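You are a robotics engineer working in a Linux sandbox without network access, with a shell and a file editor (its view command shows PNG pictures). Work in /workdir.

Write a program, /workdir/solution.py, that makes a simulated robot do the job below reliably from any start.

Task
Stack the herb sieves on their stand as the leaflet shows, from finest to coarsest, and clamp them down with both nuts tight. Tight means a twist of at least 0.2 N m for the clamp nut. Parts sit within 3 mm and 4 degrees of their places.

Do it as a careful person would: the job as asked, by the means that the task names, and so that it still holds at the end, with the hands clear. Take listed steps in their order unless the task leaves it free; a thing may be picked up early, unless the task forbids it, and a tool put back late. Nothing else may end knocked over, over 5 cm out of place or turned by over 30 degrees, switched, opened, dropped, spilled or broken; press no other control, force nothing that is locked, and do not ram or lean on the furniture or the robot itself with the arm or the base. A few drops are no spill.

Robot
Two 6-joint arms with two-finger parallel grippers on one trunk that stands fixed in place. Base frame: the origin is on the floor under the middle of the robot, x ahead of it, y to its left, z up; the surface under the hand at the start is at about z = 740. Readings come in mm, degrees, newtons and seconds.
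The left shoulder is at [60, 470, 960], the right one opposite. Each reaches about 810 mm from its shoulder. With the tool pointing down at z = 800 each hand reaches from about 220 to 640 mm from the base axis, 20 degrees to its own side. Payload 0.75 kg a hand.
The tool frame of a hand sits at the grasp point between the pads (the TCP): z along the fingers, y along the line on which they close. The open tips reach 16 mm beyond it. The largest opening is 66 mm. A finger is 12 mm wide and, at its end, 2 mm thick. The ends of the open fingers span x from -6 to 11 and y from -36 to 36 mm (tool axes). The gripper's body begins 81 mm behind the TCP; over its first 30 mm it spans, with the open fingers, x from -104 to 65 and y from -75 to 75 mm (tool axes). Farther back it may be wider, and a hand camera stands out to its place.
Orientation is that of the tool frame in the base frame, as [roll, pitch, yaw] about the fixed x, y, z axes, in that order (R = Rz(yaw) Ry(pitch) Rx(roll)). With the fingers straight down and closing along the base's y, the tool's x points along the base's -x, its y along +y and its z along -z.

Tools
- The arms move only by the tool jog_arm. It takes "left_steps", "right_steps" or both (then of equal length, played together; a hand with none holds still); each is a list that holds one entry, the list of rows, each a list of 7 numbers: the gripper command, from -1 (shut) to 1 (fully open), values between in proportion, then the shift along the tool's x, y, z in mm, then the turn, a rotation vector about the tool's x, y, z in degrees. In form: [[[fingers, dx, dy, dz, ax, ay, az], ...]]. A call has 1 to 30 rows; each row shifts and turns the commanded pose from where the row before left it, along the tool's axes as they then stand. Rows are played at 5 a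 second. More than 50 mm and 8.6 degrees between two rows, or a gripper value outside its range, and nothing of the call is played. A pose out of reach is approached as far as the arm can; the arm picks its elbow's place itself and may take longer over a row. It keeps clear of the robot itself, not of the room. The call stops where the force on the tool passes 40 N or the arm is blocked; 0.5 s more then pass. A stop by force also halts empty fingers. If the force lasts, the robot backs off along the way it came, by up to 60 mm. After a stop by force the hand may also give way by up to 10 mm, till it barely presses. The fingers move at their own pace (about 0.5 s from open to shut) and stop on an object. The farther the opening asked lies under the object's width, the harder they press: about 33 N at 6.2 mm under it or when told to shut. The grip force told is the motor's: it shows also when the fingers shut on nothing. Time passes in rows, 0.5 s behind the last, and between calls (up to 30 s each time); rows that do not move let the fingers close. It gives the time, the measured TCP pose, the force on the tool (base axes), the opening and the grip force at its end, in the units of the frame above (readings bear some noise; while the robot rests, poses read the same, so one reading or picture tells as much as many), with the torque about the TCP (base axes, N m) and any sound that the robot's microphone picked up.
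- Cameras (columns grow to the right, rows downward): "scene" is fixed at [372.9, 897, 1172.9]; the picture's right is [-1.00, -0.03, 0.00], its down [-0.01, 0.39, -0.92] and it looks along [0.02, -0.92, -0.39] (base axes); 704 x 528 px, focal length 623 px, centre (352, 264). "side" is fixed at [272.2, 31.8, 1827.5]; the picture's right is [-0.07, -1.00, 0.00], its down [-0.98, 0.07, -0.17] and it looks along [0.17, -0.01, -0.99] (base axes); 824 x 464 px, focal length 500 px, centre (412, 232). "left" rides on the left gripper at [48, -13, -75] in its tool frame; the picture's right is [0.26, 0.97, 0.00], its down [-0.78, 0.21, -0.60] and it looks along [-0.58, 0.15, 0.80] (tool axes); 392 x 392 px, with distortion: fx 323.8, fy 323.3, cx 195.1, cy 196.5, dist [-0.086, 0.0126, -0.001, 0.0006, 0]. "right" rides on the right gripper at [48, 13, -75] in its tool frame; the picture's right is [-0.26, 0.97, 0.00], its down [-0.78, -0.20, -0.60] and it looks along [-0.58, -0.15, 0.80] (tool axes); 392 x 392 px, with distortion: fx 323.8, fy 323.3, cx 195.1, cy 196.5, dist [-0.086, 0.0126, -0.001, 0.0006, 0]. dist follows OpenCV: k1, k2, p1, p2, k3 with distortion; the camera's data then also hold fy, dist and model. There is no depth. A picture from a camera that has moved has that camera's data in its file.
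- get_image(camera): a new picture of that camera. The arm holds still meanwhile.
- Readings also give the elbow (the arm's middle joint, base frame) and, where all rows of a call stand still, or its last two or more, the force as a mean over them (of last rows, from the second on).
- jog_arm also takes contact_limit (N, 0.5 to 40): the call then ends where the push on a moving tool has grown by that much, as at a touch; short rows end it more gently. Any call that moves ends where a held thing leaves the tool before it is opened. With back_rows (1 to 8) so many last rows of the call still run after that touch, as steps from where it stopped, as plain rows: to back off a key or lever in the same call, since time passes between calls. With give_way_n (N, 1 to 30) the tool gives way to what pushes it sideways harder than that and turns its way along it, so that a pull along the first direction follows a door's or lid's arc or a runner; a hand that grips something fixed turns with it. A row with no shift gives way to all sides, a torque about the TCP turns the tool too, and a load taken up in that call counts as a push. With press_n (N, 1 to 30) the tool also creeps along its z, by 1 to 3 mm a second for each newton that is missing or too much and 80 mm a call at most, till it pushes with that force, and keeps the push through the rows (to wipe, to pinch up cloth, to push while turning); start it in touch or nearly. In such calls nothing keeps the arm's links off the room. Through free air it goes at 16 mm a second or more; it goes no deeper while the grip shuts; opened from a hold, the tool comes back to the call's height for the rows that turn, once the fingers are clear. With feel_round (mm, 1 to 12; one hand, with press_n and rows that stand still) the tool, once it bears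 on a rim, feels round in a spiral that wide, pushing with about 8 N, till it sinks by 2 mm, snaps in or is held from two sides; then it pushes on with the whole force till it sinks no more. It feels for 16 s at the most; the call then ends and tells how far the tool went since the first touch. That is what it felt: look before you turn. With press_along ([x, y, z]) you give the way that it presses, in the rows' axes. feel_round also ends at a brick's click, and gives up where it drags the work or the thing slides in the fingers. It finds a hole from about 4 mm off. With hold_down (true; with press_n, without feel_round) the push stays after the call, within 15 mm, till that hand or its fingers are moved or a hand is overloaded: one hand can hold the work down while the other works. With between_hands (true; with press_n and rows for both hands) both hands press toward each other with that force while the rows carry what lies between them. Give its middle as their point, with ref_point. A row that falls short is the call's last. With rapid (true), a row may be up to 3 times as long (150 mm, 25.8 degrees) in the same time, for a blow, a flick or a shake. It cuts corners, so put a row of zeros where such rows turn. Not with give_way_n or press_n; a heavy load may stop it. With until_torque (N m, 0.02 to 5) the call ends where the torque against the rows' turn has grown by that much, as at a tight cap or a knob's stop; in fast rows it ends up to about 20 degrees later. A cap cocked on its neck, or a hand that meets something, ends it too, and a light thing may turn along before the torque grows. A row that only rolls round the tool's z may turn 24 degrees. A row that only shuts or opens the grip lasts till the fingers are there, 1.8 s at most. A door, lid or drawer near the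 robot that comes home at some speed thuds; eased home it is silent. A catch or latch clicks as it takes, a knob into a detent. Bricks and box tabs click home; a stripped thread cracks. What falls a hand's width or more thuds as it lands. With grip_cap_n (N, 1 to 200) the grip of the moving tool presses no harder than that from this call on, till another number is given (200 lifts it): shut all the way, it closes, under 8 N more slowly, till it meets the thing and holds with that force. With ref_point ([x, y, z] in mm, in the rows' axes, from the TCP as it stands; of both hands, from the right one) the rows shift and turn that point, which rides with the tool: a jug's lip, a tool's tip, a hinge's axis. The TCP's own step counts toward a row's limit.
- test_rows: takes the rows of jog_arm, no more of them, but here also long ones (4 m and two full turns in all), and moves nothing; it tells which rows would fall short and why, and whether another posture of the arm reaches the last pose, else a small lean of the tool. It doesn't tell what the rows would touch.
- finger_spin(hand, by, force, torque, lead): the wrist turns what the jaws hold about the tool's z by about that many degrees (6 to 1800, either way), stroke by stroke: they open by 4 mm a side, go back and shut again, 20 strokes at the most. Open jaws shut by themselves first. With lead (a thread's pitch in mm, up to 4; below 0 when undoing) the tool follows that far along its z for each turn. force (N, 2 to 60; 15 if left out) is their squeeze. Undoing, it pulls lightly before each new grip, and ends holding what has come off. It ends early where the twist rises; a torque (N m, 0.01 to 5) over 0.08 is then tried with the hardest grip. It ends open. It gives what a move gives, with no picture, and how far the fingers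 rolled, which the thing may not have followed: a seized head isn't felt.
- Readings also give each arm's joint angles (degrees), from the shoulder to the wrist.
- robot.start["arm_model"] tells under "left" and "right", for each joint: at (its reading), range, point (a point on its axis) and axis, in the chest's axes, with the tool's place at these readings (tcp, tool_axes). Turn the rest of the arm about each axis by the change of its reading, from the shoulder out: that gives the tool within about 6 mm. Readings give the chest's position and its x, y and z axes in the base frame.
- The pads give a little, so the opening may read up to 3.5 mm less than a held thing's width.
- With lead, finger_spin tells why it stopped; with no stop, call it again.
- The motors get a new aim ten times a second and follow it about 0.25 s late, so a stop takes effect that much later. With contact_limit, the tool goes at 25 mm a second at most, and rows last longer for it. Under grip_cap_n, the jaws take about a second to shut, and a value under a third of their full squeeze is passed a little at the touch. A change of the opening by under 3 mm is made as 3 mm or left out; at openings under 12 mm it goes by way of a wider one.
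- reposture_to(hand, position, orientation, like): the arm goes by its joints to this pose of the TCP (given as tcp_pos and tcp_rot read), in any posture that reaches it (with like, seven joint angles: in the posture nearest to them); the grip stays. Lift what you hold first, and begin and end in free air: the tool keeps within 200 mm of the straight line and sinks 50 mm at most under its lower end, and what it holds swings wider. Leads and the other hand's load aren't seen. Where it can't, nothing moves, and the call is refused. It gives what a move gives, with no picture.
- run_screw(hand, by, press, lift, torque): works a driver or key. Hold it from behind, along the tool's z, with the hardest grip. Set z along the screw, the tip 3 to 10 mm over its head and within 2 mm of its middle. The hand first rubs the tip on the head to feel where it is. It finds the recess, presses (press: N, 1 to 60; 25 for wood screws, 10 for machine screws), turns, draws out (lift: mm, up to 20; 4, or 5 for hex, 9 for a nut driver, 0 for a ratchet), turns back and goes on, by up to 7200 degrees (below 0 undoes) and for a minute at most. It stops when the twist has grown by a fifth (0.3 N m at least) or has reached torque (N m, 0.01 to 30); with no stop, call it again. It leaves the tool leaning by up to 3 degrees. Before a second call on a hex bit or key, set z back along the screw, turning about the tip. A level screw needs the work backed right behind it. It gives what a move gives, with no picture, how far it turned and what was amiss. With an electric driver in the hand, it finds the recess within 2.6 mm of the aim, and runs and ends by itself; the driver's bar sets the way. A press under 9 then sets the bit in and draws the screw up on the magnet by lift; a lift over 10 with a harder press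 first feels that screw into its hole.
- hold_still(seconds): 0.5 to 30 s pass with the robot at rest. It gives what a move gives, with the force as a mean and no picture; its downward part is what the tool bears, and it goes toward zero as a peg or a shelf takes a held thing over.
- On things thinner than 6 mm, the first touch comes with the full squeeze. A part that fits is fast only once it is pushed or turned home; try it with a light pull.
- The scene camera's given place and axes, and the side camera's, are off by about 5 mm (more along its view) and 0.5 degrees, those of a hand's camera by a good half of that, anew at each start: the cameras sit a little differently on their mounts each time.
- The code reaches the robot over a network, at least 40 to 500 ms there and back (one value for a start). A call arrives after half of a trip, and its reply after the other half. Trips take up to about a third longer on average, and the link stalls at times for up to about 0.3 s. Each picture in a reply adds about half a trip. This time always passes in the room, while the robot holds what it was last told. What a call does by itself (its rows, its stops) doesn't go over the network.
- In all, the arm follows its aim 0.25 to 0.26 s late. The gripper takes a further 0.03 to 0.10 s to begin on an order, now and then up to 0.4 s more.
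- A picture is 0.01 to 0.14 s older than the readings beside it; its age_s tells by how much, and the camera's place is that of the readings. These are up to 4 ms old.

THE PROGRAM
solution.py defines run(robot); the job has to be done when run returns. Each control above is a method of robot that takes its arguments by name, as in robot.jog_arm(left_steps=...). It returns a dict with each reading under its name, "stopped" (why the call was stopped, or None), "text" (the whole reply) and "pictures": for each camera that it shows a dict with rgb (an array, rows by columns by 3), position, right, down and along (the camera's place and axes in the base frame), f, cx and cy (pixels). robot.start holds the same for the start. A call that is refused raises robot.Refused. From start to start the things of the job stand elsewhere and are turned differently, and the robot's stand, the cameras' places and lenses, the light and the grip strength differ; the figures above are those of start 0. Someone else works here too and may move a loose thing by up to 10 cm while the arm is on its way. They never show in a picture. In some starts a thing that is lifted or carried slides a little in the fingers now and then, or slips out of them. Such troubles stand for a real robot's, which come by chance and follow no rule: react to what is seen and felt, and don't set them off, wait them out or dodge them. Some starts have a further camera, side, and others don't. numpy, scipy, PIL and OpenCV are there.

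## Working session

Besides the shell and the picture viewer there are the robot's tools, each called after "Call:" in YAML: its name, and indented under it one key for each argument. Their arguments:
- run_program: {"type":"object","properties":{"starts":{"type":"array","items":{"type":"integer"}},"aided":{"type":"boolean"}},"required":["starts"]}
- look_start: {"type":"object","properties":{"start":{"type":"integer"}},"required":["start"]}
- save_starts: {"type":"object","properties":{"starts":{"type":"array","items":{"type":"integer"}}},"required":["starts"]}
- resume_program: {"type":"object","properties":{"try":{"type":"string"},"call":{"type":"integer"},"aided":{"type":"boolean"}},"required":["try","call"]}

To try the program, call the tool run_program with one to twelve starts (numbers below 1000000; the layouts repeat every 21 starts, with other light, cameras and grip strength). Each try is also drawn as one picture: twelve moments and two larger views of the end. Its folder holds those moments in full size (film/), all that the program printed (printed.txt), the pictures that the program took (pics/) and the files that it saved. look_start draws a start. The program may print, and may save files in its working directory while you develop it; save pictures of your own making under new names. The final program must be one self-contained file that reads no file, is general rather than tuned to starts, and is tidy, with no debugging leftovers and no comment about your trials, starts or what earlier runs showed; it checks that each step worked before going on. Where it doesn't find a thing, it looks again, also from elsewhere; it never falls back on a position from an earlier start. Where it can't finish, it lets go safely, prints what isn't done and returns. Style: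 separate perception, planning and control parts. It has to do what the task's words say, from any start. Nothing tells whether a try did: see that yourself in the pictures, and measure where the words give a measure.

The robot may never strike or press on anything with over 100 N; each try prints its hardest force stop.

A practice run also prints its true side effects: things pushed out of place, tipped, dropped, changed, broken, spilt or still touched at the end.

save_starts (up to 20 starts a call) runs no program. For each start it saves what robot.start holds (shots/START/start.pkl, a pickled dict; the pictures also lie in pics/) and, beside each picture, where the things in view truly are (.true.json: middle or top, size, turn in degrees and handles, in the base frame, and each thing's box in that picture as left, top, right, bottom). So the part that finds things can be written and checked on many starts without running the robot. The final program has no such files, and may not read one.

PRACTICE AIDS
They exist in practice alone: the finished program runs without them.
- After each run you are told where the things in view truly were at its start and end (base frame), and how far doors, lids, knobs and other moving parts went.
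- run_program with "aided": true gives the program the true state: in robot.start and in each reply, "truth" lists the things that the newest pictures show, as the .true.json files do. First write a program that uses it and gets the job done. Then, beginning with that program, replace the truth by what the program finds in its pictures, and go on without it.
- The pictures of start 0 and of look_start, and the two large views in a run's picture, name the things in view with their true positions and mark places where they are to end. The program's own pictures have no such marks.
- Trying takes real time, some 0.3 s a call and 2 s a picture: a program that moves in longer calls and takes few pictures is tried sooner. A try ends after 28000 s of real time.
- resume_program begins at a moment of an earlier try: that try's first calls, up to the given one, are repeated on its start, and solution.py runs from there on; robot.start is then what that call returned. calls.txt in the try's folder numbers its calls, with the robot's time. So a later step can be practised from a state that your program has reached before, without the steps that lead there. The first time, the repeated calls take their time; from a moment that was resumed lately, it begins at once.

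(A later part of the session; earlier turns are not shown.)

```bash
cd /workdir && cat src/p4_job.py
```

```text
# ---------------------------------------------------------------------------------------------
# The job: looking
# ---------------------------------------------------------------------------------------------

SURVEY = [  # left-hand poses (place, heading, tilt) that look over the table from well above the rods
    ((300, 250, 1080), 0, -10), ((300, 130, 1060), -30, -10), ((400, 200, 1060), -30, 20), ((480, 170, 1030), 60, 10),
    ((420, 330, 1070), 0, 15), ((520, 420, 1020), -70, 20), ((420, 440, 1060), 15, -5), ((300, 470, 1080), 20, -10)]
REST = ((290, 400, 1020), 0, 10)
SLIPS = [(0, 0, slid, 0, swung, 0) for slid, swung in ((0, 0), (0, 12), (0, -12), (5, 0), (5, 12), (5, -12), (0, 24), (0, -24))]
SLIDE = (2.5, 0.7, 2.5, 2, 6, 2)  # how a part may sit off its place in the fingers
ALIGNED = {  # how exactly a part must hover over its seat (shift and turn)
    "ring": (0.6, 0.6, 1.2, 1.0, 1.0, 6.0), "bar": (0.4, 0.4, 1.2, 0.8, 0.8, 0.3), "nut": (0.4, 0.4, 1.2, 1.2, 1.2, 10.0)}
TRIES = 6


def mirrored(arm, place, heading, tilt):
    side = arm.model.side
    return tool_pose((place[0], place[1] * side, place[2]), heading * side, tilt)


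def above(matrix, height):
    return shift(z=height) @ matrix


class Job:
    def __init__(self, robot):
        self.rig, self.world = Rig(robot), World()
        self.arms = self.rig.arms
        self.held = {arm: None for arm in self.arms}

    def space(self, arm, others=None):
        """The room that an arm has to travel in."""
        thing, grip = self.held[arm] or (None, None)
        others = self.rig.other(arm).balls() if others is None else others
        return Space(self.world, arm.model, others, max(arm.opening, 3), grip and grip.load(), None, thing)

    def work_space(self, arm, touching=()):
        """The room that an arm has to put down what it holds. The other arm can get out of the way."""
        thing, grip = self.held[arm]
        return Space(self.world, arm.model, None, grip.opening, grip.load(), touching, thing)

    def travel(self, arm, tool):
        """Goes to a tool pose by a clear way. The other arm makes room if it has to."""
        goal, other = arm.model.solve(tool), self.rig.other(arm)
        if goal is None:
            raise Failure(f"the {arm.name} arm cannot reach far enough")
        self.make_room(other, np.vstack(arm.model.balls(goal, WIDE_OPEN)))
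        for joints in self.space(arm).route(arm.joints(), goal):
            self.rig.move({arm: [joints]}, FAST * (0.7 if self.held[arm] else 1))

    def make_room(self, arm, balls):
        if gap_between(arm.balls(), balls) < 30:
            for joints in self.space(arm).route(arm.joints(), arm.model.solve(mirrored(arm, *REST))):
                self.rig.move({arm: [joints]})

    def survey(self):
        """Looks over the table with both hands, finds the things and calibrates the arms on them."""
        taken = {arm: [] for arm in self.arms}
        for look in SURVEY:
            self.rig.move({arm: [arm.model.solve(mirrored(arm, *look))] for arm in self.arms})
            for arm in self.arms:
                taken[arm].append(self.rig.picture(arm))
        views, fingers, slacks = [], [], []
        for arm in self.arms:
            arm.wood = wood_colour([picture["rgb"] for picture, _, _ in taken[arm]])
            views += [self.rig.view(arm, picture) for picture in taken[arm]]
            fingers.append(sight_fingers(views[-len(SURVEY):]))
            slacks += arm.model.slacks() + fingers[-1].chain[-1:]
        calibrate(views, slacks, fingers, SIEVES, calibrated=False)
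        for closer in (True, False):
            self.world.things = [Thing(kind, place) for kind, place, _ in calibrate(views, slacks, fingers, SHAPES, True)]
            self.world.map_table(views)
            if closer:
                views += [view for arm in self.arms for view in self.close_views(arm)]

    def close_views(self, arm):
        """Views of the nearest things from low down and from all sides, in postures like those of the work."""
        things = [thing for thing in self.world.things if thing.kind in SIEVES + ("stand",)]
        things.sort(key=lambda thing: np.linalg.norm(thing.place[:3, 3] - [450, 150 * arm.model.side, TABLE]))
        looks = [((0, 10), (-60, -45)), ((35, 45), (30, 45)), ((0, 10), (45, 60)), ((35, 45), (-45, -30)), ((20, 30), (-15, 0, 15))]
        views = []
        for tilts, swings in looks:
            for thing in things[len(views) % 3:][:4]:
                tool = plan_gaze(self.space(arm), thing.place[:3, 3] + [0, 0, 20], 210, tilts, swings)
                if tool is not None:
                    self.travel(arm, tool)
                    views.append(self.rig.view(arm))
                    break
        self.travel(arm, mirrored(arm, *REST))
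        return views

    def confirm(self, arm, thing):
        """Whether a thing close under the hand is still in its place, which is then known more exactly."""
        slack = Slack(3, 3, 0.7, 0.3, 0.3, 2 * (thing.kind in OBLONG))
        sighting = Sighting(self.rig.view(arm), DETAILS[thing.kind], [thing.place, slack])
        home_in([sighting], [slack], 16)
        report("confirm", thing.kind, [sighting], place_of(sighting))
        if shown_well(sighting):
            thing.place = level(place_of(sighting))
        return shown_well(sighting)

    def spot(self, arm, thing):
        """Looks for a thing anywhere on the table from where the hand is, and notes its place."""
        twins = [other for other in self.world.things if other is not thing and other.kind == thing.kind]
        seen = [sighting for _, sighting in detect(self.rig.view(arm), [thing.kind])
                if all(apart(place_of(sighting), twin.place) > 20 for twin in twins)]
        if seen:
            thing.place = level(place_of(max(seen, key=Sighting.hits)))
        return bool(seen)

    def search(self, thing):
        """Looks for a thing round its last place, then all over the table."""
        arms = sorted(self.arms, key=lambda arm: -arm.model.side * thing.place[1, 3])
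        for arm in arms:
            self.rig.set_fingers([arm], WIDE_OPEN)
            tools = [plan_gaze(self.space(arm), thing.place[:3, 3], 340, (0, 15, 30), swings) for swings in ((-45, -30), (0,), (30, 45))]
            for tool in [tool for tool in tools if tool is not None] + [mirrored(arm, *look) for look in SURVEY]:
                self.travel(arm, tool)
                if self.spot(arm, thing):
                    return
        raise Failure(f"the {thing.kind} is not to be found")

    # -----------------------------------------------------------------------------------------
    # The job: taking and setting down
    # -----------------------------------------------------------------------------------------

    def take(self, thing, move):
        """Grips a thing on the table and lifts it."""
        arm, grip, planned = move.arm, move.grip, thing.place
        self.rig.set_fingers([arm], grip.opening)
        self.travel(arm, off(move.pick, grip.way_down()[-1]))
        if not self.confirm(arm, thing):
            self.search(thing)
            if apart(thing.place, planned) > 6:
                raise Failure(f"the {thing.kind} has moved")
            self.rig.set_fingers([arm], grip.opening)
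            self.travel(arm, off(move.pick, grip.way_down()[-1]))
        turned_by = wrap(yaw_of(thing.place) - yaw_of(planned), 180) * (thing.kind == "bar")
        tool = grip.at(thing.place, yaw_of(move.pick @ inverse(grip.tool)) + turned_by)
        self.rig.slide(arm, above(tool, 22))
        self.rig.settle(arm, above(tool, 22), np.eye(4), (1.5, 1.5, 3, 2, 2, 2), 3)
        self.rig.slide(arm, tool, SLOW)
        self.rig.settle(arm, tool, np.eye(4), (1.0, 1.0, 1.2, 1.2, 1.2, 1.2), 4)
        self.rig.set_fingers([arm], SHUT)
        self.held[arm] = thing, grip
        self.check_grip(arm)
        self.rig.slide(arm, above(tool, LIFT))
        self.check_grip(arm)

    def holds(self, arm):
        _, grip = self.held[arm]
        return max(1.0, grip.width - 4) < arm.opening < grip.width + 3

    def check_grip(self, arm):
        if not self.holds(arm):
            raise Failure(f"the {arm.name} hand does not hold the {self.held[arm][0].kind}")

    def in_hand(self, arm):
        """The held part's pose in the tool's frame, as the hand's own camera sees it."""
        (thing, grip), view, slack = self.held[arm], self.rig.view(arm), Slack(*SLIDE)
        sighting = Sighting(view, DETAILS[thing.kind], view.hand + [slack, inverse(grip.tool)])
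        home_in_from(SLIPS, [sighting], slack)
        report("hand", thing.kind, [sighting], place_of(sighting))
        return compose(sighting.chain[-2:]) if shown_well(sighting, share=0.6, least=15) else inverse(grip.tool)

    def let_go(self, arm, opening):
        self.rig.set_fingers([arm], opening)
        self.held[arm] = None
        self.rig.slide(arm, above(arm.tool(), 22), SLOW)

    def set_down(self, arm, place):
        """Stands the held thing on the table."""
        thing, grip = self.held[arm]
        cost, tool = grip.best(self.work_space(arm), place, UPWARD)
        if cost == math.inf:
            raise Failure(f"the {thing.kind} cannot be set down there")
        self.travel(arm, above(tool, LIFT))
        self.check_grip(arm)
        thing.place = level(tool @ inverse(grip.tool))
        holding = self.in_hand(arm)
        tool = thing.place @ inverse(holding)
        self.rig.slide(arm, above(tool, 8))
        self.rig.settle(arm, above(tool, 8), holding, (3, 3, 1.5, 1.5, 1.5, 5), 3)
        self.rig.slide(arm, above(tool, -1), SLOW, free=False)
        self.let_go(arm, grip.opening)
        self.rig.slide(arm, above(tool, LIFT))

    def put_aside(self, arm):
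        """Stands the held thing on the nearest free spot."""
        thing, grip = self.held[arm]
        self.set_down(arm, plan_spot(self.work_space(arm), thing, grip, arm.tool()))

    # -----------------------------------------------------------------------------------------
    # The job: stacking
    # -----------------------------------------------------------------------------------------

    def post_watcher(self, watcher, move, target):
        """Brings the free hand to where it sees the target from the side, clear of the working arm's way."""
        model = move.arm.model
        way = [model.solve(tool) for tool in [move.drop] + move.waypoints()]
        others = np.vstack([balls for joints in way for balls in model.balls(joints, move.grip.opening, move.grip.load())])
        self.rig.set_fingers([watcher], WIDE_OPEN)
        for distance in (190, 220, 260, 320):
            tool = plan_gaze(self.space(watcher, others), target, distance, (30, 38), range(-40, 41, 10))
            if tool is not None:
                self.travel(watcher, tool)
                return
        raise Failure("there is no place from which to watch the stack")

    def stack_fit(self, arms):
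        """A fit, still to be done, of the stack to new views from these hands."""
        views = [self.rig.view(arm) for arm in arms]
        views = [view.behind(*self.rig.other(arm).finger_hulls()) for arm, view in zip(arms, views)]
        return StackFit(views, self.world.one("stand").place, [(thing.kind, thing.seat) for thing in self.world.stack()])

    def sight_stand(self, arms):
        seen = self.stack_fit(arms)
        good = seen.find()
        report("stand", "stand", seen.sightings, compose(seen.stand))
        if not good:
            self.world.one("stand").lost = True
            raise Failure("the stand is not in its place")
        self.world.place_stand(compose(seen.stand))

    def sight_held(self, arm, shapes=DETAILS):
        """Fits the stack and the part held over it to new views from both hands."""
        thing, grip = self.held[arm]
        self.check_grip(arm)
        seen, slack = self.stack_fit([arm, self.rig.other(arm)]), Slack(*SLIDE)
        good = seen.find((thing.kind, shapes[thing.kind], seen.views[0].hand + [slack, inverse(grip.tool)]), slack, SLIPS)
        report("held", thing.kind, seen.sightings, seen.place(), "stand", compose(seen.stand))
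        if not good:
            raise Failure(f"the {thing.kind} does not show over the stand")
        self.world.place_stand(compose(seen.stand))
        return seen

    def steer(self, arm, seen, goal, tolerances=None):
        """Brings the held part from where it was seen to a goal in the stand's frame. Without tolerances, it touches."""
        holding = inverse(arm.tool()) @ seen.place()
        tool = compose(seen.stand) @ goal @ inverse(holding)
        if tolerances is None:
            self.rig.slide(arm, tool, SLOW / 2, free=False)
            return
        if np.linalg.norm(difference(arm.tool(), tool)) > 4:
            self.rig.slide(arm, tool, SLOW)
        self.rig.settle(arm, tool, holding, tolerances)

    def hover(self, arm, goal, tolerances):
        """Steers the held part till the cameras show it at a goal in the stand's frame."""
        seen = self.sight_held(arm)
        for _ in range(3):
            if within(difference(seen.on_stand(), goal), tolerances * 1.6):
                break
            self.steer(arm, seen, goal, tolerances)
            seen = self.sight_held(arm)
        return seen

    def insert(self, arm, seat):
        """Lowers the held part, which is just over the stack, into its seat."""
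        kind = self.held[arm][0].kind
        entry, aligned = ENTRIES.get(kind, SKIRT_HEIGHT), np.array(ALIGNED.get(kind, ALIGNED["ring"]))
        for _ in range(4):
            seen = self.sight_held(arm)
            yaw = yaw_of(seen.on_stand())
            goal = seat @ turn(2, yaw - wrap(yaw, 180) * (kind == "bar"))
            if kind in STACK_ORDER[1:]:
                goal[:2, 3] = 0.4 * seen.on_stand(1)[:2, 3]
            self.steer(arm, seen, above(goal, entry + 9), aligned * 3)
            seen = self.hover(arm, above(goal, entry + 3), aligned)
            if kind == "bar": checkpoint(self)
            self.steer(arm, seen, above(goal, -0.5))
            reached = self.sight_held(arm, NESTED).on_stand()
            note("  in", difference(goal, reached))
            if reached[2, 3] + RING_RADIUS * math.sin(math.radians(lean_of(reached))) < seat[2, 3] + SKIRT_HEIGHT - 2:
                return
            self.rig.slide(arm, above(arm.tool(), seat[2, 3] + entry + 12 - reached[2, 3]), SLOW)
        raise Failure(f"the {kind} does not go in")

    def check_seated(self, thing, seat, arms):
        """Looks whether a part that was let go sits in its seat, and notes that."""
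        seen, slack = self.stack_fit(arms), Slack(2, 2, 2.5, 2.5, 2.5, thing.kind == "bar")
        good = seen.find((thing.kind, NESTED[thing.kind], seen.stand + [seat, slack]), slack, SLIPS[:1])
        report("seated", thing.kind, seen.sightings, seen.place(), "stand", compose(seen.stand))
        thing.lost = not good
        if not good:
            raise Failure(f"the {thing.kind} does not show on the stack")
        self.world.place_stand(compose(seen.stand))
        thing.place = seen.place()
        if not within(difference(seat, seen.on_stand()), np.array((2.8, 2.8, 1.8, 2.2, 2.2, 90))):
            raise Failure(f"the {thing.kind} does not sit right")
        thing.seat = seat

    def carry(self, thing, move):
        """Takes a thing to another spot on the table."""
        note("carry", thing.kind, move.arm.name, move.grip.tilt, move.drop[:2, 3])
        self.take(thing, move)
        self.set_down(move.arm, move.drop @ inverse(move.grip.tool))

    def mount(self, thing, seat):
        """Puts one part into its seat on the stand, by way of the other hand if that is much easier."""
        move = plan_mounting(self.world, self.arms, thing, seat)
        relay = move.cost > AWKWARD and plan_relay(self.world, self.world, self.arms, thing, seat, move.cost - 1)
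        if relay:
            self.carry(thing, relay)
            move = plan_mounting(self.world, self.arms, thing, seat)
        if move.cost == math.inf:
            raise Failure(f"no hand can bring the {thing.kind} to its place")
        note(thing.kind, move.arm.name, move.grip.tilt, move.grip.side)
        arm, watcher = move.arm, self.rig.other(move.arm)
        self.take(thing, move)
        self.post_watcher(watcher, move, transform(self.world.one("stand").place @ seat, (0, 0, 12)))
        self.sight_stand([watcher])
        waypoints = move.waypoints()[::-1]
        self.travel(arm, waypoints[0])
        self.check_grip(arm)
        self.rig.move({arm: [arm.model.solve(tool) for tool in waypoints[1:]]}, STEADY)
        if thing.kind in CLAMP: checkpoint(self)
        self.insert(arm, seat)
        self.let_go(arm, move.grip.opening - 6)
        self.check_seated(thing, seat, [arm, watcher])
        self.rig.move({arm: [arm.model.solve(tool) for tool in waypoints[-2::-1]]}, STEADY)

    # -----------------------------------------------------------------------------------------
    # The job: moving the stand
    # -----------------------------------------------------------------------------------------

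    def grip_rods(self, grips):
        """Shuts each of these hands on its own rod. Grips are tool poses in the stand's frame."""
        stand = self.world.one("stand")
        self.rig.set_fingers(list(grips), ROD_OPENING)
        for arm, grip in grips.items():
            self.travel(arm, off(stand.place @ grip, ROD_WAY))
        for arm, grip in grips.items():
            self.sight_stand([arm])
            self.rig.slide(arm, stand.place @ grip, SLOW)
            self.rig.settle(arm, stand.place @ grip, np.eye(4), (1.0, 1.0, 2, 1.5, 1.5, 1.5), 4)
        self.rig.set_fingers(list(grips), SHUT)
        note("rods", [arm.opening for arm in grips])
        if not all(ROD_RADIUS < arm.opening < 3 * ROD_RADIUS for arm in grips):
            self.release_rods(grips)
            raise Failure("a hand missed its rod")

    def release_rods(self, arms):
        self.rig.set_fingers(list(arms), ROD_OPENING)
        self.rig.move({arm: arm.line(off(arm.tool(), ROD_WAY)) for arm in arms}, SLOW)

    def haul(self, place):
        """Draws the stand over the table with a hand on each rod."""
        stand = self.world.one("stand")
        self.grip_rods({arm: plan_rod_grip(self.world, arm, track(stand.place, place, 3)) for arm in self.arms})
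        grips = {arm: inverse(stand.place) @ arm.tool() for arm in self.arms}
        try:
            self.rig.move({arm: arm.line(above(place @ grips[arm], 2)) for arm in self.arms}, SLOW, free=False)
        finally:
            left, right = (transform(arm.tool() @ inverse(grips[arm]) @ own_rod(arm, place), (0, 0, 85)) for arm in self.arms)
            along = bearing(left - right)
            self.world.place_stand(standing(*(left + right)[:2] / 2, yaw=yaw_of(place) + wrap(along - yaw_of(place), 180)))
            self.release_rods(self.arms)
        self.sight_stand(self.arms)
        if apart(stand.place, place) > 15:
            raise Failure("the stand did not follow the hands")

    def clamp_parts(self):
        """The bar and the nuts, each with its seat. Each nut goes onto the rod on its own side."""
        stand = self.world.one("stand").place
        nuts = sorted((thing for thing in self.world.things if thing.kind == "nut"), key=lambda nut: -nut.place[1, 3])
        seats = [above(own_rod(arm, stand), LEVELS["nut"]) for arm in self.arms]
        return [(self.world.one("bar"), shift(z=LEVELS["bar"])), *zip(nuts, seats)]

    def bring_near(self):
        """Clears the way and draws the stand to where the hands reach over its rods."""
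        stand = self.world.one("stand")
        station = standing(*STATION, yaw=90 * np.sign(stand.place[1, 0]))
        self.world.keep_clear = [Thing("stand", place) for place in track(stand.place, station)]
        for thing, seat in self.clamp_parts():
            if in_the_way(self.world, thing):
                move = plan_relay(self.world, self.world.with_stand_at(station), self.arms, thing, seat)
                if not move:
                    raise Failure(f"the {thing.kind} cannot be moved out of the way")
                self.carry(thing, move)
        checkpoint(self)
        self.haul(station)

    # -----------------------------------------------------------------------------------------
    # The job: going on after a mishap
    # -----------------------------------------------------------------------------------------

    def recover(self):
        """Frees both hands and finds again what was lost."""
        for arm in self.arms:
            if self.held[arm] and self.holds(arm):
                self.rig.slide(arm, above(arm.tool(), 16), SLOW)
                self.put_aside(arm)
            elif self.held[arm]:
                thing, grip = self.held[arm]
                thing.place, thing.lost, self.held[arm] = level(arm.tool() @ inverse(grip.tool)), True, None
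        for thing in self.world.things:
            if thing.lost:
                self.search(thing)
                thing.lost = False

    def persist(self, step, *arguments):
        """Does a step, and after a mishap tidies up and tries it again."""
        for left in range(TRIES, 0, -1):
            try:
                self.recover()
                return step(*arguments)
            except Failure as failure:
                note("  !", failure)
                if left == 1:
                    raise


def run(robot):
    job = begin(robot)
    job.world.keep_clear = getattr(job.world, "keep_clear", [])
    for kind in STACK_ORDER[len(job.world.stack()):]:
        job.persist(job.mount, job.world.one(kind), shift(z=LEVELS[kind]))
        checkpoint(job)
    if apart(job.world.one("stand").place, standing(*STATION)) > 20:
        job.persist(job.bring_near)
        checkpoint(job)
    for thing, seat in job.clamp_parts():
        if thing.seat is None:
            job.persist(job.mount, thing, seat)
            checkpoint(job)
```

```bash
cd /workdir && sed -n 1,330p src/p1_see.py
```

```text
# ---------------------------------------------------------------------------------------------
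# Perception: colours, outlines and the fit of outlines to pictures
# ---------------------------------------------------------------------------------------------

WOOD_FROM_GREY = np.array([0.18, -0.35])  # log(R/G) and log(B/G) of the table, less those of grey
PAINTS = {  # hue, its half range and the least saturation, in the same log colour plane
    "red": (-9, 22, 0.55), "orange": (-55, 14, 0.75), "yellow": (-84, 12, 0.68),
    "green": (-140, 35, 0.3), "blue": (140, 35, 0.28), "purple": (52, 35, 0.28)}
GAMMA = 2.2


def log_colour(rgb):
    logs = np.log(cv2.GaussianBlur(rgb.astype(np.float32), (0, 0), 0.9) + 4)
    return logs[..., 0] - logs[..., 1], logs[..., 2] - logs[..., 1], logs.max(-1)


def wood_colour(images):
    """The commonest wood-like colour in one camera's images. It gives that camera's colour cast."""
    reds, blues = np.arange(0.06, 0.44, 0.01), np.arange(-0.68, -0.24, 0.01)
    counts = 0
    for image in images:
        red, blue, light = log_colour(image)
        lit = light > math.log(50)
        counts = counts + np.histogram2d(red[lit], blue[lit], [reds, blues])[0]
    i, j = np.unravel_index(ndimage.gaussian_filter(counts, 1.5).argmax(), counts.shape)
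    return np.array([reds[i], blues[j]]) + 0.005


def sample(image, pixels):
    """Bilinear samples of an image at an array of pixel places."""
    flat = np.clip(pixels, -1e4, 1e4).astype(np.float32).reshape(-1, 2)
    count = len(flat)
    flat = np.vstack([flat, np.zeros((512 - count % 512, 2), np.float32)]).reshape(-1, 512, 2)
    values = cv2.remap(image, flat, None, cv2.INTER_LINEAR, borderMode=cv2.BORDER_REPLICATE)
    return values.reshape((-1,) + image.shape[2:])[:count].reshape(pixels.shape[:-1] + image.shape[2:])


class Slack:
    """A small unknown correction of a pose (shift, rotation vector), with the spread expected of each part."""

    def __init__(self, *spread):
        self.spread = np.array(spread, float)
        self.value = np.zeros(6)


def matrix_of(link):
    return nudge(link.value) if isinstance(link, Slack) else link


def compose(chain):
    """The pose at the end of a chain of fixed poses and slacks."""
    matrix = np.eye(4)
    for link in chain:
        matrix = matrix @ matrix_of(link)
    return matrix


class View:
    """One picture, with its lens, the chain that leads to its camera and its colour classes."""

    def __init__(self, picture, wood, hand, mount, opening):
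        self.rgb, self.hand, self.chain, self.opening = picture["rgb"], hand, hand + mount, opening
        self.focal = np.array([picture["f"], picture.get("fy", picture["f"])])
        self.centre = np.array([picture["cx"], picture["cy"]])
        self.distortion = np.array(picture.get("dist", np.zeros(5)), float)
        self.size = np.array(self.rgb.shape[1::-1])
        red, blue, self.light = log_colour(self.rgb)
        self.red, self.blue = red - wood[0] + WOOD_FROM_GREY[0], blue - wood[1] + WOOD_FROM_GREY[1]
        on_wood = np.hypot(red - wood[0], blue - wood[1]) < 0.1
        self.light -= np.median(self.light[on_wood]) if on_wood.sum() > 500 else math.log(150)
        self.linear = cv2.GaussianBlur((self.rgb.astype(np.float32) / 255) ** GAMMA, (0, 0), 0.6)
        self.maps = {}
        self.hidden = np.zeros(self.rgb.shape[:2], np.float32)
        self.hidden = self.behind(*(transform(compose(hand), finger_hull(opening, side)) for side in (1, -1))).hidden

    def behind(self, *hulls):
        """The same view, less what lies behind the convex hull of each set of points."""
        view = copy.copy(self)
        view.hidden = self.hidden.copy()
        for points in hulls:
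            points = transform(inverse(compose(self.chain)), points)
            if (points[:, 2] > 12).any():
                corners = cv2.convexHull(np.round(self.project(points[points[:, 2] > 12])).astype(np.int32))
                cv2.polylines(cv2.fillConvexPoly(view.hidden, corners, 1.0), [corners], True, 1.0, 2)
        return view

    def map(self, name):
        """How well each pixel fits a colour class, from 0 to 1."""
        if name not in self.maps:
            saturation, lit = np.hypot(self.red, self.blue), ramp(self.light, -1.15, -0.75)
            if name == "dark":
                fits = (1 - lit) * ramp(saturation, 0.55, 0.35)
            elif name == "grey":
                fits = lit * ramp(saturation, 0.27, 0.15)
            elif name == "wood":
                off = np.hypot(self.red - 0.2, (self.blue + 0.39) * 0.7)
                fits = ramp(off, 0.2, 0.11) * ramp(self.light, -1.5, -1.1)
            else:
                hue, width, least = PAINTS[name]
                off = np.abs(wrap(np.degrees(np.arctan2(self.blue, self.red)) - hue))
                fits = ramp(off, width + 4, width - 4) * ramp(saturation, least - 0.1, least + 0.1)
                fits = fits * ramp(self.light, -2.4, -1.9)
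            self.maps[name] = fits.astype(np.float32)
        return self.maps[name]

    def project(self, points):
        """The pixels of points given in the camera's frame."""
        depth = np.maximum(points[..., 2], 1.0)
        x, y = points[..., 0] / depth, points[..., 1] / depth
        k1, k2, p1, p2, k3 = self.distortion
        r2 = np.minimum(x * x + y * y, 2.0)
        gain = 1 + r2 * (k1 + r2 * (k2 + r2 * k3))
        bent = [x * gain + 2 * p1 * x * y + p2 * (r2 + 2 * x * x), y * gain + p1 * (r2 + 2 * y * y) + 2 * p2 * x * y]
        return np.stack(bent, -1) * self.focal + self.centre

    def pixels(self, points):
        """The pixels of points given in the base frame."""
        return self.project(transform(inverse(compose(self.chain)), points))

    def on_level(self, pixels, z):
        """Where the rays of pixels meet a level plane."""
        lens = np.array([[self.focal[0], 0, self.centre[0]], [0, self.focal[1], self.centre[1]], [0, 0, 1]])
        flat = cv2.undistortPoints(np.asarray(pixels, float).reshape(-1, 1, 2), lens, self.distortion)[:, 0]
        camera = compose(self.chain)
        rays = np.c_[flat, np.ones(len(flat))] @ camera[:3, :3].T
        return camera[:3, 3] + rays * (z - camera[2, 3]) / np.minimum(rays[:, 2:], -1e-3)

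    def shows(self, pixels):
        return ((pixels > 2) & (pixels < self.size - 3)).all(-1) & (sample(self.hidden, pixels) < 0.5)


# A shape is a list of functions. Each takes the camera's place in the thing's frame and gives the points,
# tangents and outward directions of a piece of the outline, and the colour class just inside it (None: any).


def circle(radius, z, count):
    angles = (np.arange(count) + 0.5) * 2 * math.pi / count
    out = np.c_[np.cos(angles), np.sin(angles), np.zeros(count)]
    return out * radius + [0, 0, z], np.c_[-out[:, 1], out[:, 0], out[:, 2]], out


def segment(start, end, out, step=4.0):
    start, end = np.array(start, float), np.array(end, float)
    count = max(2, int(np.linalg.norm(end - start) / step))
    points = start + (end - start) * ((np.arange(count) + 0.5) / count)[:, None]
    return points, np.tile(unit(end - start), (count, 1)), np.tile(np.array(out, float), (count, 1))


def joined(pieces, colour):
    pieces = pieces or [(np.zeros((0, 3)),) * 3]
    return tuple(np.vstack(arrays) for arrays in zip(*pieces)) + (colour,)


def line(start, end, out, colour, step=4.0):
    return lambda eye: segment(start, end, out, step) + (colour,)


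def disc(radius, z, colour, count=72, at=(0, 0), hole=False):
    points, tangents, out = circle(radius, z, count)
    return lambda eye: (points + [*at, 0], tangents, -out if hole else out, colour)


def turned(rings, colour, count=72):
    """The round edges of a turned thing that lie on its silhouette. Rings are (radius, z)."""
    def piece(eye):
        pieces = []
        for radius, z in rings:
            points, tangents, out = circle(radius, z, count)
            across = unit(np.cross(tangents, points - eye))
            across *= np.sign((across * out).sum(1))[:, None]
            outermost = np.ones(count, bool)
            for other_radius, other_z in rings:
                outermost &= (across * out).sum(1) * (other_radius - radius) + across[:, 2] * (other_z - z) < 1e-6
            pieces.append((points[outermost], tangents[outermost], across[outermost]))
        return joined(pieces, colour)
    return piece


def flanks(radius, low, high, colour, at=(0, 0), step=2.5):
    """The two straight sides of an upright cylinder."""
    def piece(eye):
        towards = eye[:2] - at
        if np.linalg.norm(towards) < radius * 1.05:
            return joined([], colour)
        half = math.degrees(math.acos(radius / np.linalg.norm(towards)))
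        outs = [turn(2, bearing(towards) + side * half)[:3, 0] for side in (1, -1)]
        return joined([segment(out * radius + [*at, low], out * radius + [*at, high], out, step) for out in outs], colour)
    return piece


def block(length, width, low, high, colour):
    """The edges of a box that lie on its silhouette."""
    middle, half, axes = np.array([0, 0, (low + high) / 2]), np.array([length, width, high - low]) / 2, np.eye(3)

    def piece(eye):
        pieces, towards = [], eye - middle
        for i, a, b in itertools.product(range(3), (-1, 1), (-1, 1)):
            j, k = (i + 1) % 3, (i + 2) % 3
            if (a * towards[j] > half[j]) != (b * towards[k] > half[k]):
                centre, along = middle + a * half[j] * axes[j] + b * half[k] * axes[k], (half[i] - 1) * axes[i]
                pieces.append(segment(centre - along, centre + along, a * axes[j] + b * axes[k]))
        return joined(pieces, colour)
    return piece


def near_arc(radius, z, colour, hole=False, within=math.inf):
    """The half of a round edge that faces the camera, if that is within a distance."""
    points, tangents, out = circle(radius, z, 96)

    def piece(eye):
        facing = (((eye - points) * out).sum(1) > 0) & (np.linalg.norm(eye) < within)
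        return points[facing], tangents[facing], out[facing] * (-1 if hole else 1), colour
    return piece


WALL = [(RING_RADIUS - RIM_BEVEL, RING_HEIGHT), (RING_RADIUS, RING_HEIGHT - RIM_BEVEL), (RING_RADIUS, SKIRT_HEIGHT)]
SKIRT = [(SKIRT_RADIUS, SKIRT_BEVEL), (SKIRT_RADIUS - SKIRT_BEVEL, 0)]
COVER = [(RING_RADIUS, LID_EDGE), (RING_RADIUS, SKIRT_HEIGHT)]
KNOB = turned([(KNOB_RADIUS - 1.2, LID_TOP + 0.8), (KNOB_RADIUS, KNOB_TOP - 2.5), (KNOB_RADIUS - 2.5, KNOB_TOP)], "dark", 24)
PLATE = block(PLATE_LENGTH, PLATE_WIDTH, PLATE_BOTTOM, PLATE_TOP, "grey")
SEAT = turned([(SEAT_RADIUS, PLATE_TOP), (SEAT_RADIUS, SEAT_TOP)], "dark")
SHAFT = [flanks(ROD_RADIUS, PLATE_TOP + 10, LEVELS["bar"] + BEAM_BOTTOM, None, step=4.0)]
THREAD = [flanks(ROD_RADIUS, LEVELS["bar"] + BAR_TOP, ROD_TOP - 2, None, step=2.0)]


def ring_outline(colour, skirt):
    return [turned(WALL + skirt, colour, 96), flanks(RING_RADIUS, SKIRT_HEIGHT + 1, RING_HEIGHT - 1, colour, step=1.5)]


def ring_edges(colour, skirt):
    """All the edges of a sieve or the pan that show from near by."""
    return ring_outline(colour, skirt) + [near_arc(RING_BORE, RING_HEIGHT, colour, hole=True), near_arc(*WALL[0], None, within=140)]


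def lid_edges(skirt):
    return [turned(COVER + skirt, None, 96), near_arc(*COVER[0], None, within=140), KNOB]


SHAPES = {  # the outlines by which things are found on the table
    **{colour: ring_outline(colour, SKIRT) for colour in SIEVES},
    "pan": [disc(RING_RADIUS, RING_HEIGHT, "grey")],
    "lid": [disc(RING_RADIUS, LID_EDGE, "grey"), KNOB],
    "bar": [block(BAR_LENGTH, BAR_WIDTH, BEAM_BOTTOM, BAR_TOP, "dark")],
    "nut": [disc(NUT_RADIUS, NUT_HEIGHT, "grey", 36)],
    "stand": [PLATE, SEAT]}
DETAILS = {  # the edges by which they are measured from near by
    **SHAPES, **{colour: ring_edges(colour, SKIRT) for colour in SIEVES}, "pan": ring_edges(None, SKIRT), "lid": lid_edges(SKIRT),
    "bar": [block(BAR_LENGTH, BAR_WIDTH, BEAM_BOTTOM, BAR_TOP, None)]
           + [disc(HOLE_RADIUS, BAR_TOP, None, 16, (x, 0), hole=True) for x in (ROD_OFFSET, -ROD_OFFSET)],
    "nut": [turned([(NUT_RADIUS, 0), (NUT_RADIUS, NUT_HEIGHT)], None, 36), flanks(NUT_RADIUS, 1, NUT_HEIGHT - 1, None),
            disc(HOLE_RADIUS, NUT_HEIGHT, None, 16, hole=True)]}
NESTED = {  # those that are left of them in the stack
    **DETAILS, **{colour: ring_edges(colour, []) for colour in SIEVES}, "pan": ring_edges(None, []), "lid": lid_edges([])}


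def finger_section(z):
    """A finger's front edge, back edge (tool x) and thickness at a place along the tool."""
    return -2.4 - 0.35 * (FINGER_TIP - z), 7.2 + 0.21 * (FINGER_TIP - z), 3.0 + 0.41 * (FINGER_TIP - z)


def finger_hull(opening, side):
    """Points that enclose one finger, with a little margin, in the tool's frame."""
    z = np.linspace(FINGER_TIP + 0.7, -58.0, 16)
    front, back, thickness = finger_section(z)
    return np.vstack([np.c_[x, side * (opening / 2 + y) + 0 * z, z]
                      for x in (front - 0.8, back + 0.8) for y in (-0.7, thickness + 3)])


def finger_shape(opening):
    """The two long edges of each finger that the hand's own camera sees against the table."""
    edges = [((-3.3, 0.45, 13.4), (-18.5, 4.6, -30.2), (-1, -1, 0)), ((7.8, 6.6, 12.8), (17.2, 24.9, -32.0), (1, 1, 0))]
    aside = np.array([0, opening / 2, 0])
    return [line((start + aside) * mirror, (end + aside) * mirror, out * mirror, "finger", 2.0)
            for start, end, out in edges for mirror in np.array([[1, 1, 1], [1, -1, 1]])]


class Sighting:
    """A shape at the end of a chain, as one view shows it."""

    def __init__(self, view, shape, chain):
        self.view, self.shape, self.chain = view, shape, chain
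        self.points, self.expected = np.zeros((0, 3)), 0

    def in_camera(self):
        return inverse(compose(self.view.chain)) @ compose(self.chain)

    def outline(self):
        """Each piece's points, their pixels and the outward directions in the picture, and its colour class."""
        relative, view = self.in_camera(), self.view
        eye = inverse(relative)[:3, 3]
        for piece in self.shape:
            points, tangents, out, colour = piece(eye)
            across = unit(np.cross(tangents, points - eye))
            across *= np.sign((across * out).sum(1))[:, None]
            pixels, ahead, beside = (view.project(transform(relative, points + 0.1 * d)) for d in (0, tangents, across))
            normals = unit((ahead - pixels)[:, ::-1] * [-1, 1])
            normals *= np.sign((normals * (beside - pixels)).sum(1))[:, None]
            front = transform(relative, points)[:, 2] > 15
            yield points[front], pixels[front], normals[front], colour

    def corners(self):
        """The outline's points in the base frame."""
        return transform(compose(self.chain), np.vstack([piece[0] for piece in self.outline()]))

    def probe(self, width):
        """Looks across the outline, up to width pixels each way, for edges with the right colour inside.

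        Gives the points' pixels, and for each point and offset the exact offset, quality and contrast of an edge there.
        """
        view, pieces = self.view, []
        offsets = np.arange(-width - 2.5, width + 2.51, 0.5)
        for points, pixels, normals, colour in self.outline():
            shown = view.shows(pixels)
            points, pixels, normals = points[shown], pixels[shown], normals[shown]
            probes = pixels[:, None] + normals[:, None] * offsets[:, None]
            colours = sample(view.linear, probes)
            slope = np.linalg.norm(colours[:, 2:] - colours[:, :-2], axis=2)[:, 3:-3]
            before, peak, after = slope[:, :-2], slope[:, 1:-1], slope[:, 2:]
            contrast = peak / (np.linalg.norm(colours, axis=2)[:, 5:-5] + 0.02)
            quality = (peak >= before) * (peak > after) * ramp(contrast, 0.02, 0.08) * view.shows(probes[:, 5:-5])
            if colour:
                member = sample(view.map(colour), probes)
                quality = quality * (member[:, :-10] + member[:, 2:-8]) * (2 - member[:, 10:] - member[:, 8:-2]) / 4
            exact = offsets[5:-5] + np.clip(0.25 * (before - after) / np.minimum(before - 2 * peak + after, -1e-9), -0.3, 0.3)
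            pieces.append((points, normals, pixels, exact, quality, contrast))
        self.points, self.normals, *found = (np.concatenate(arrays) for arrays in zip(*pieces))
        self.edges, self.expected = found[0], len(self.points)
        return found

    def match(self, width):
```

```bash
cd /workdir && sed -n 330,640p src/p1_see.py
```

```text
    def match(self, width):
        """Pairs each point of the outline with the likeliest edge near it."""
        pixels, exact, quality, contrast = self.probe(width)
        best = np.arange(len(pixels)), (quality * np.sqrt(contrast) * np.exp(-0.5 * (exact / width) ** 2)).argmax(1)
        good = quality[best] > 0.15
        self.edges = (pixels + self.normals * exact[best][:, None])[good]
        self.points, self.normals, self.weights = self.points[good], self.normals[good], quality[best][good]

    def misfit(self, relative, moved=0.0):
        return ((self.view.project(transform(relative, self.points + moved)) - self.edges) * self.normals).sum(1)

    def hits(self):
        return int((np.abs(self.misfit(self.in_camera())) < 1.2).sum()) if len(self.points) else 0

    def linearised(self, slacks):
        """The points' misfits, and how they change with each part of these slacks, counted in spreads."""
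        relative = self.in_camera()
        misfit = self.misfit(relative)
        slope = np.array([self.misfit(relative, step) - misfit for step in np.eye(3) * 0.01]).T * 100
        levers, to_thing = np.zeros((6, 6 * len(slacks))), inverse(compose(self.chain))
        for sign, chain in ((1, self.chain), (-1, self.view.chain)):
            frame = to_thing
            for link in chain:
                frame = frame @ matrix_of(link)
                if isinstance(link, Slack) and link in slacks:
                    axes, lever = frame[:3, :3], np.zeros((6, 6))
                    lever[:3, :3], lever[3:, 3:], lever[:3, 3:] = axes, axes, np.radians(np.cross(frame[:3, 3], axes.T).T)
                    levers[:, 6 * slacks.index(link):][:, :6] += sign * lever * link.spread
        return misfit, np.c_[slope, np.radians(np.cross(self.points, slope))] @ levers

    def trust(self):
        """The weight of one point. Neighbours err alike, so an outline counts for at most 40 points of 0.5 px."""
        return min(1.0, 40 / max(len(self.points), 1)) / 0.5 ** 2


def in_spreads(slacks):
    return np.concatenate([slack.value / np.maximum(slack.spread, 1e-9) for slack in slacks])


def move_slacks(slacks, step):
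    for slack, part in zip(slacks, step.reshape(-1, 6)):
        slack.value = slack.value + slack.spread * part


def adjust(sightings, slacks, scales):
    """Sets the slacks so that the outlines meet the edges matched to them. One robust step for each scale (px)."""
    for scale in scales:
        normal, pull = np.eye(6 * len(slacks)), in_spreads(slacks)
        for sighting in sightings:
            if len(sighting.points):
                misfit, jacobian = sighting.linearised(slacks)
                weights = sighting.trust() * sighting.weights / (1 + (misfit / scale) ** 2) ** 2
                normal += jacobian.T @ (jacobian * weights[:, None])
                pull += jacobian.T @ (weights * misfit)
        move_slacks(slacks, -np.linalg.solve(normal, pull))


def seek(sightings, slacks, width, scatter=1.0, trials=300):
    """Tries many settings of the slacks, so as not to settle on the wrong one of several like edges."""
    jacobians, nearest, qualities, trusts = [], [], [], []
    for sighting in sightings:
        _, exact, quality, contrast = sighting.probe(width)
        if sighting.expected:
            quality = quality * ramp(contrast, -0.15, 0.25)
            distance = np.abs(np.arange(-width, width + 0.1, 0.5)[:, None] - exact[:, None])
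            best = (quality[:, None] / (1 + distance ** 2)).argmax(2)
            jacobians.append(sighting.linearised(slacks)[1])
            nearest.append(np.take_along_axis(exact, best, 1))
            qualities.append(np.take_along_axis(quality, best, 1))
            trusts.append(np.full(sighting.expected, sighting.trust()))
    if not jacobians:
        return
    jacobian, nearest, quality, trust = (np.concatenate(arrays) for arrays in (jacobians, nearest, qualities, trusts))
    start = in_spreads(slacks)
    steps = np.random.default_rng(0).normal(size=(trials, len(start))) * np.linspace(0, 1.5 * scatter, trials)[:, None]
    solver = np.linalg.inv(0.5 * jacobian.T @ (jacobian * trust[:, None]) + np.eye(len(start)))
    for scale in np.geomspace(width / 3, 0.9, 16):
        offsets = steps @ jacobian.T
        cells = np.arange(len(trust)), np.clip(np.round(2 * (offsets + width)).astype(int), 0, nearest.shape[1] - 1)
        misfit = nearest[cells] - offsets
        weights = trust * quality[cells] / (1 + (misfit / scale) ** 2) ** 2
        steps += ((weights * misfit) @ jacobian - start - steps) @ solver
    move_slacks(slacks, steps[(0.5 * weights.sum(1) - 0.5 * ((start + steps) ** 2).sum(1)).argmax()])


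def fit(sightings, slacks, widths=(6, 3, 2)):
    """Matches and adjusts in turn, with ever narrower searches."""
    for width in widths:
        for sighting in sightings:
            sighting.match(width)
        adjust(sightings, slacks, [width, max(0.7, width * 0.4)])


def home_in(sightings, slacks, width):
    """Finds the best of all nearby fits."""
    seek(sightings, slacks, width)
    seek(sightings, slacks, 5, scatter=0.3)
    fit(sightings, slacks, (2, 2))


def home_in_from(starts, sightings, slack):
    """Homes in from one start after another, till a fit is convincing, and keeps the best."""
    fits = []
    for start in starts:
        slack.value = np.array(start, float)
        home_in(sightings, [slack], 20)
        fits.append((sum(s.hits() for s in sightings) - in_spreads([slack]) @ in_spreads([slack]), slack.value))
        if shown_well(*sightings, share=0.7):
            break
    slack.value = max(fits, key=lambda found: found[0])[1]
    fit(sightings, [slack], (2,))


def shown_well(*sightings, share=0.45, least=25):
    return sum(s.hits() for s in sightings) >= max(least, share * sum(s.expected for s in sightings))


PLAY = {"ring": (1.2, 1.2, 0.2, 0.15, 0.15, 0), "bar": (0.7, 0.7, 0.7, 1, 1, 0.7), "nut": (0.3, 0.3, 0.5, 0.5, 0.5, 0)}  # in the seats


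class StackFit:
    """The stand and the parts in their seats on it, and maybe one loose part, fitted to some views at once."""

    def __init__(self, views, place, seats):
        self.views, self.stand = views, [place, Slack(3, 3, 0.7, 0.15, 0.15, 1.5)]
        self.slacks = [self.stand[1]] + [view.hand[-2] for view in views]
        self.parts = [(kind, NESTED[kind], self.stand + [seat, Slack(*PLAY.get(kind, PLAY["ring"]))]) for kind, seat in seats]
        self.sightings, self.loose = [], []

    def layers(self, view):
        """Sightings of the parts and then of the stand, each less what hides it."""
        eye, stand = compose(view.chain), self.stand
        layers = [(compose(chain)[2, 3] + (kind in CLAMP) * (1000 + BAR_TOP), shape, chain) for kind, shape, chain in self.parts]
        for rod in (stand + [shift(x=offset)] for offset in (ROD_OFFSET, -ROD_OFFSET)):
            in_front = apart(compose(rod), eye) < apart(compose(stand), eye)
            layers += [(1000 + TABLE + ROD_TOP, THREAD, rod), (1000 + TABLE if in_front else 2, SHAFT, rod)]
        layers += [(1, [SEAT], stand), (0, [PLATE], stand)]
        sightings = {}
        for index, (_, shape, chain) in sorted(enumerate(layers), key=lambda layer: -layer[1][0]):
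            sightings[index] = Sighting(view, shape, chain)
            view = view.behind(sightings[index].corners())
        return [sightings[index] for index in range(len(layers))]

    def find(self, loose=None, slack=None, starts=()):
        """Does the fit and tells whether everything showed well. The loose part (kind, shape, chain) becomes the first."""
        slacks = self.slacks + [chain[-1] for _, _, chain in self.parts]
        if loose:
            self.parts.insert(0, loose)
            slacks.append(slack)
        seek([sighting for view in self.views for sighting in self.layers(view)[bool(loose):]], self.slacks, 12)
        if loose:
            home_in_from(starts, [self.layers(view)[0] for view in self.views], slack)
        layers = [self.layers(view) for view in self.views]
        self.sightings, self.loose = sum(layers, []), [own[0] for own in layers if loose]
        fit(self.sightings, slacks, (4, 2, 2))
        return shown_well(*self.sightings, least=80) and (not loose or shown_well(*self.loose))

    def place(self, index=0):
        return compose(self.parts[index][2])

    def on_stand(self, index=0):
        """A part's pose in the stand's frame."""
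        return inverse(compose(self.stand)) @ self.place(index)


# ---------------------------------------------------------------------------------------------
# Perception: finding the things
# ---------------------------------------------------------------------------------------------

BLOBS = {  # the colour class that gives a thing away, and the height and width of that patch
    **{colour: (colour, 16.0, 2 * RING_RADIUS) for colour in SIEVES},
    "pan": ("grey", RING_HEIGHT, 2 * RING_RADIUS), "lid": ("grey", LID_TOP, 2 * RING_RADIUS),
    "nut": ("grey", NUT_HEIGHT, 2 * NUT_RADIUS), "bar": ("dark", BAR_TOP - 5, BAR_LENGTH * 0.8),
    "stand": ("dark", SEAT_TOP - 4, 2 * SEAT_RADIUS)}
OBLONG = ("bar", "stand")


def seeds(view, kind):
    """Rough poses on the table of the patches that could be this kind of thing."""
    colour, height, width = BLOBS[kind]
    mask = ((view.map(colour) > 0.5) & (view.hidden < 0.5)).astype(np.uint8)
    stats = cv2.connectedComponentsWithStats(cv2.morphologyEx(mask, cv2.MORPH_CLOSE, np.ones((3, 3))))[2][1:]
    for left, top, columns, rows, area in stats:
        place = view.on_level([[left + columns / 2, top + rows / 2]], TABLE + height)[0]
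        distance = np.linalg.norm(place - compose(view.chain)[:3, 3])
        size = width * view.focal[0] / distance
        if distance < 800 and 0.45 < max(columns, rows) / size < 1.9 and area > 0.04 * size ** 2:
            yield standing(place[0], place[1])


def slide_to_colours(view, shape, guess, reach, scales=(1.0,), yaws=(0.0,)):
    """The pose near a guess at which the outline best encloses its colours. Reach is in mm."""
    camera = compose(view.chain)
    middle = transform(inverse(camera), guess[:3, 3])
    reach = min(reach * view.focal[0] / max(middle[2], 30.0), 90.0)
    band = max(1.5, reach / 10)
    moves = np.stack(np.meshgrid(*[np.linspace(-reach, reach, 15)] * 2), -1).reshape(-1, 2)
    best_score, best = -1.0, guess
    for yaw, scale in itertools.product(yaws, scales):
        trial = guess @ turn(2, yaw)
        trial[:3, 3] = transform(camera, middle / scale)
        score = np.zeros(len(moves))
        for _, pixels, normals, colour in Sighting(view, shape, [trial]).outline():
            if colour and len(pixels):
                probes, out = moves[:, None] + pixels[::2], band * normals[::2]
                member = view.map(colour)
                score += (sample(member, probes - out) * (1 - sample(member, probes + out)) * view.shows(probes)).sum(1)
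        if score.max() > best_score:
            best_score, best = score.max(), trial
            aside = np.append(moves[score.argmax()] / view.focal * middle[2], 0)
            best[:3, 3] = transform(camera, (middle + aside) / scale)
    return best


def looks_real(sighting, kind):
    """Whether enough of a fitted outline was found, with the table round it and the right inside."""
    view, pieces = sighting.view, list(sighting.outline())
    whole = sum(len(piece[0]) for piece in pieces)
    if sighting.expected < 0.5 * whole or sighting.hits() < max(14, 0.55 * sighting.expected):
        return False
    _, pixels, normals, _ = pieces[0]
    outside = pixels + normals * max(3.0, 0.08 * np.ptp(pixels, axis=0).max())
    if sample(view.map("wood"), outside)[view.shows(outside)].sum() < 0.2 * len(pixels):
        return False
    if kind in ("pan", "lid"):
        middle = view.pixels(transform(compose(sighting.chain), circle(5.0, KNOB_TOP - 3, 8)[0]))
        return view.shows(middle).all() and (sample(view.map("dark"), middle).mean() > 0.5) == (kind == "lid")
    return True


def sight(view, kind, guess, reach, calibrated=True, any_yaw=False):
    """Fits one thing that stands on the table near a guess. Gives the sighting, or None."""
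    yaws = (np.arange(0, 180, 7.5) if any_yaw else (-6, 0, 6)) if kind in OBLONG else (0,)
    found = slide_to_colours(view, SHAPES[kind], guess, reach, (1.0,) if calibrated else (0.87, 1.0, 1.15), yaws)
    if calibrated:
        eye, ray = compose(view.chain)[:3, 3], found[:3, 3] - compose(view.chain)[:3, 3]
        found[:3, 3] = eye + ray * (guess[2, 3] - eye[2]) / min(ray[2], -1.0)
    loose = (1.0, 0.3, 0.3) if calibrated else (30.0, 4.0, 4.0)
    slack = Slack(25, 25, *loose, 8 * (kind in OBLONG))
    sighting = Sighting(view, SHAPES[kind], [found, slack])
    fit([sighting], [slack], (8, 5, 3, 2))
    return sighting if looks_real(sighting, kind) and abs(slack.value[2]) < 4 * loose[0] else None


def detect(view, kinds, calibrated=True):
    """All sightings of these kinds of things on the table in a view, as (kind, sighting)."""
    found = []
    for kind in kinds:
        for guess in seeds(view, kind):
            sighting = sight(view, kind, guess, 0.35 * BLOBS[kind][2], calibrated, any_yaw=True)
            if sighting and not any(kind == other and apart(place_of(sighting), place_of(seen)) < 15 for other, seen in found):
                found.append((kind, sighting))
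    return found


def place_of(sighting):
    return compose(sighting.chain)


def apart(a, b):
    return math.hypot(a[0, 3] - b[0, 3], a[1, 3] - b[1, 3])


def level(matrix, z=TABLE):
    return standing(matrix[0, 3], matrix[1, 3], z, yaw_of(matrix))


def agreeing(sightings, radius):
    """Groups sightings by place, the best supported group first."""
    groups = []
    while sightings:
        near = [[b for b in sightings if apart(place_of(a), place_of(b)) < radius] for a in sightings]
        groups.append(sorted(max(near, key=lambda group: sum(s.hits() for s in group)), key=Sighting.hits, reverse=True))
        sightings = [s for s in sightings if s not in groups[-1]]
    return groups


def sight_fingers(views):
    """Finds a hand's fingers against the wood in its own views. That tells how its camera sits."""
    views = sorted(views, key=lambda view: -view.map("wood")[view.size[1] // 4:].sum())[:5]
    steady = copy.copy(views[0])
    steady.linear, steady.hidden = np.median([view.linear for view in views], axis=0), 0 * steady.hidden
    steady.maps = {"finger": 1 - np.max([view.map("wood") * ramp(view.light, -0.7, -0.4) for view in views], axis=0)}
    slack = Slack(0.4, 0.4, 0.8, 0.3, 0.3, 0.3)
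    sighting = Sighting(steady, finger_shape(steady.opening), steady.hand + [slack])
    fit([sighting], [steady.chain[-2], slack], (28, 20, 12, 6, 3, 2))
    return sighting


def calibrate(views, slacks, fixed, kinds, calibrated):
    """Fits the arms' slacks and the things' places to all views, and to the fixed sightings, at once.

    Gives the kind, pose and sightings of each thing found.
    """
    seen = [pair for view in views for pair in detect(view, kinds, calibrated)]
    things, slacks = [], slacks + [view.hand[-2] for view in views]
    for kind in kinds:
        groups = agreeing([s for k, s in seen if k == kind], 20 if calibrated else 150)
        for group in groups[:2 if kind == "nut" else 1]:
            chain = [level(place_of(group[0])), Slack(300, 300, 0, 0, 0, 30 * (kind in OBLONG))]
            for sighting in group:
                turned_by = yaw_of(place_of(sighting)) - yaw_of(chain[0])
                sighting.points = transform(turn(2, turned_by - wrap(turned_by, 180) * (kind in OBLONG)), sighting.points)
                sighting.chain = chain
            things.append((kind, chain, group))
            slacks.append(chain[1])
    sightings = fixed + [sighting for _, _, group in things for sighting in group]
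    adjust(sightings, slacks, (4, 2) if calibrated else (200, 60, 20, 8, 4, 2))
    fit(sightings, slacks, (3, 2))
    return [(kind, compose(chain), group) for kind, chain, group in things]
```

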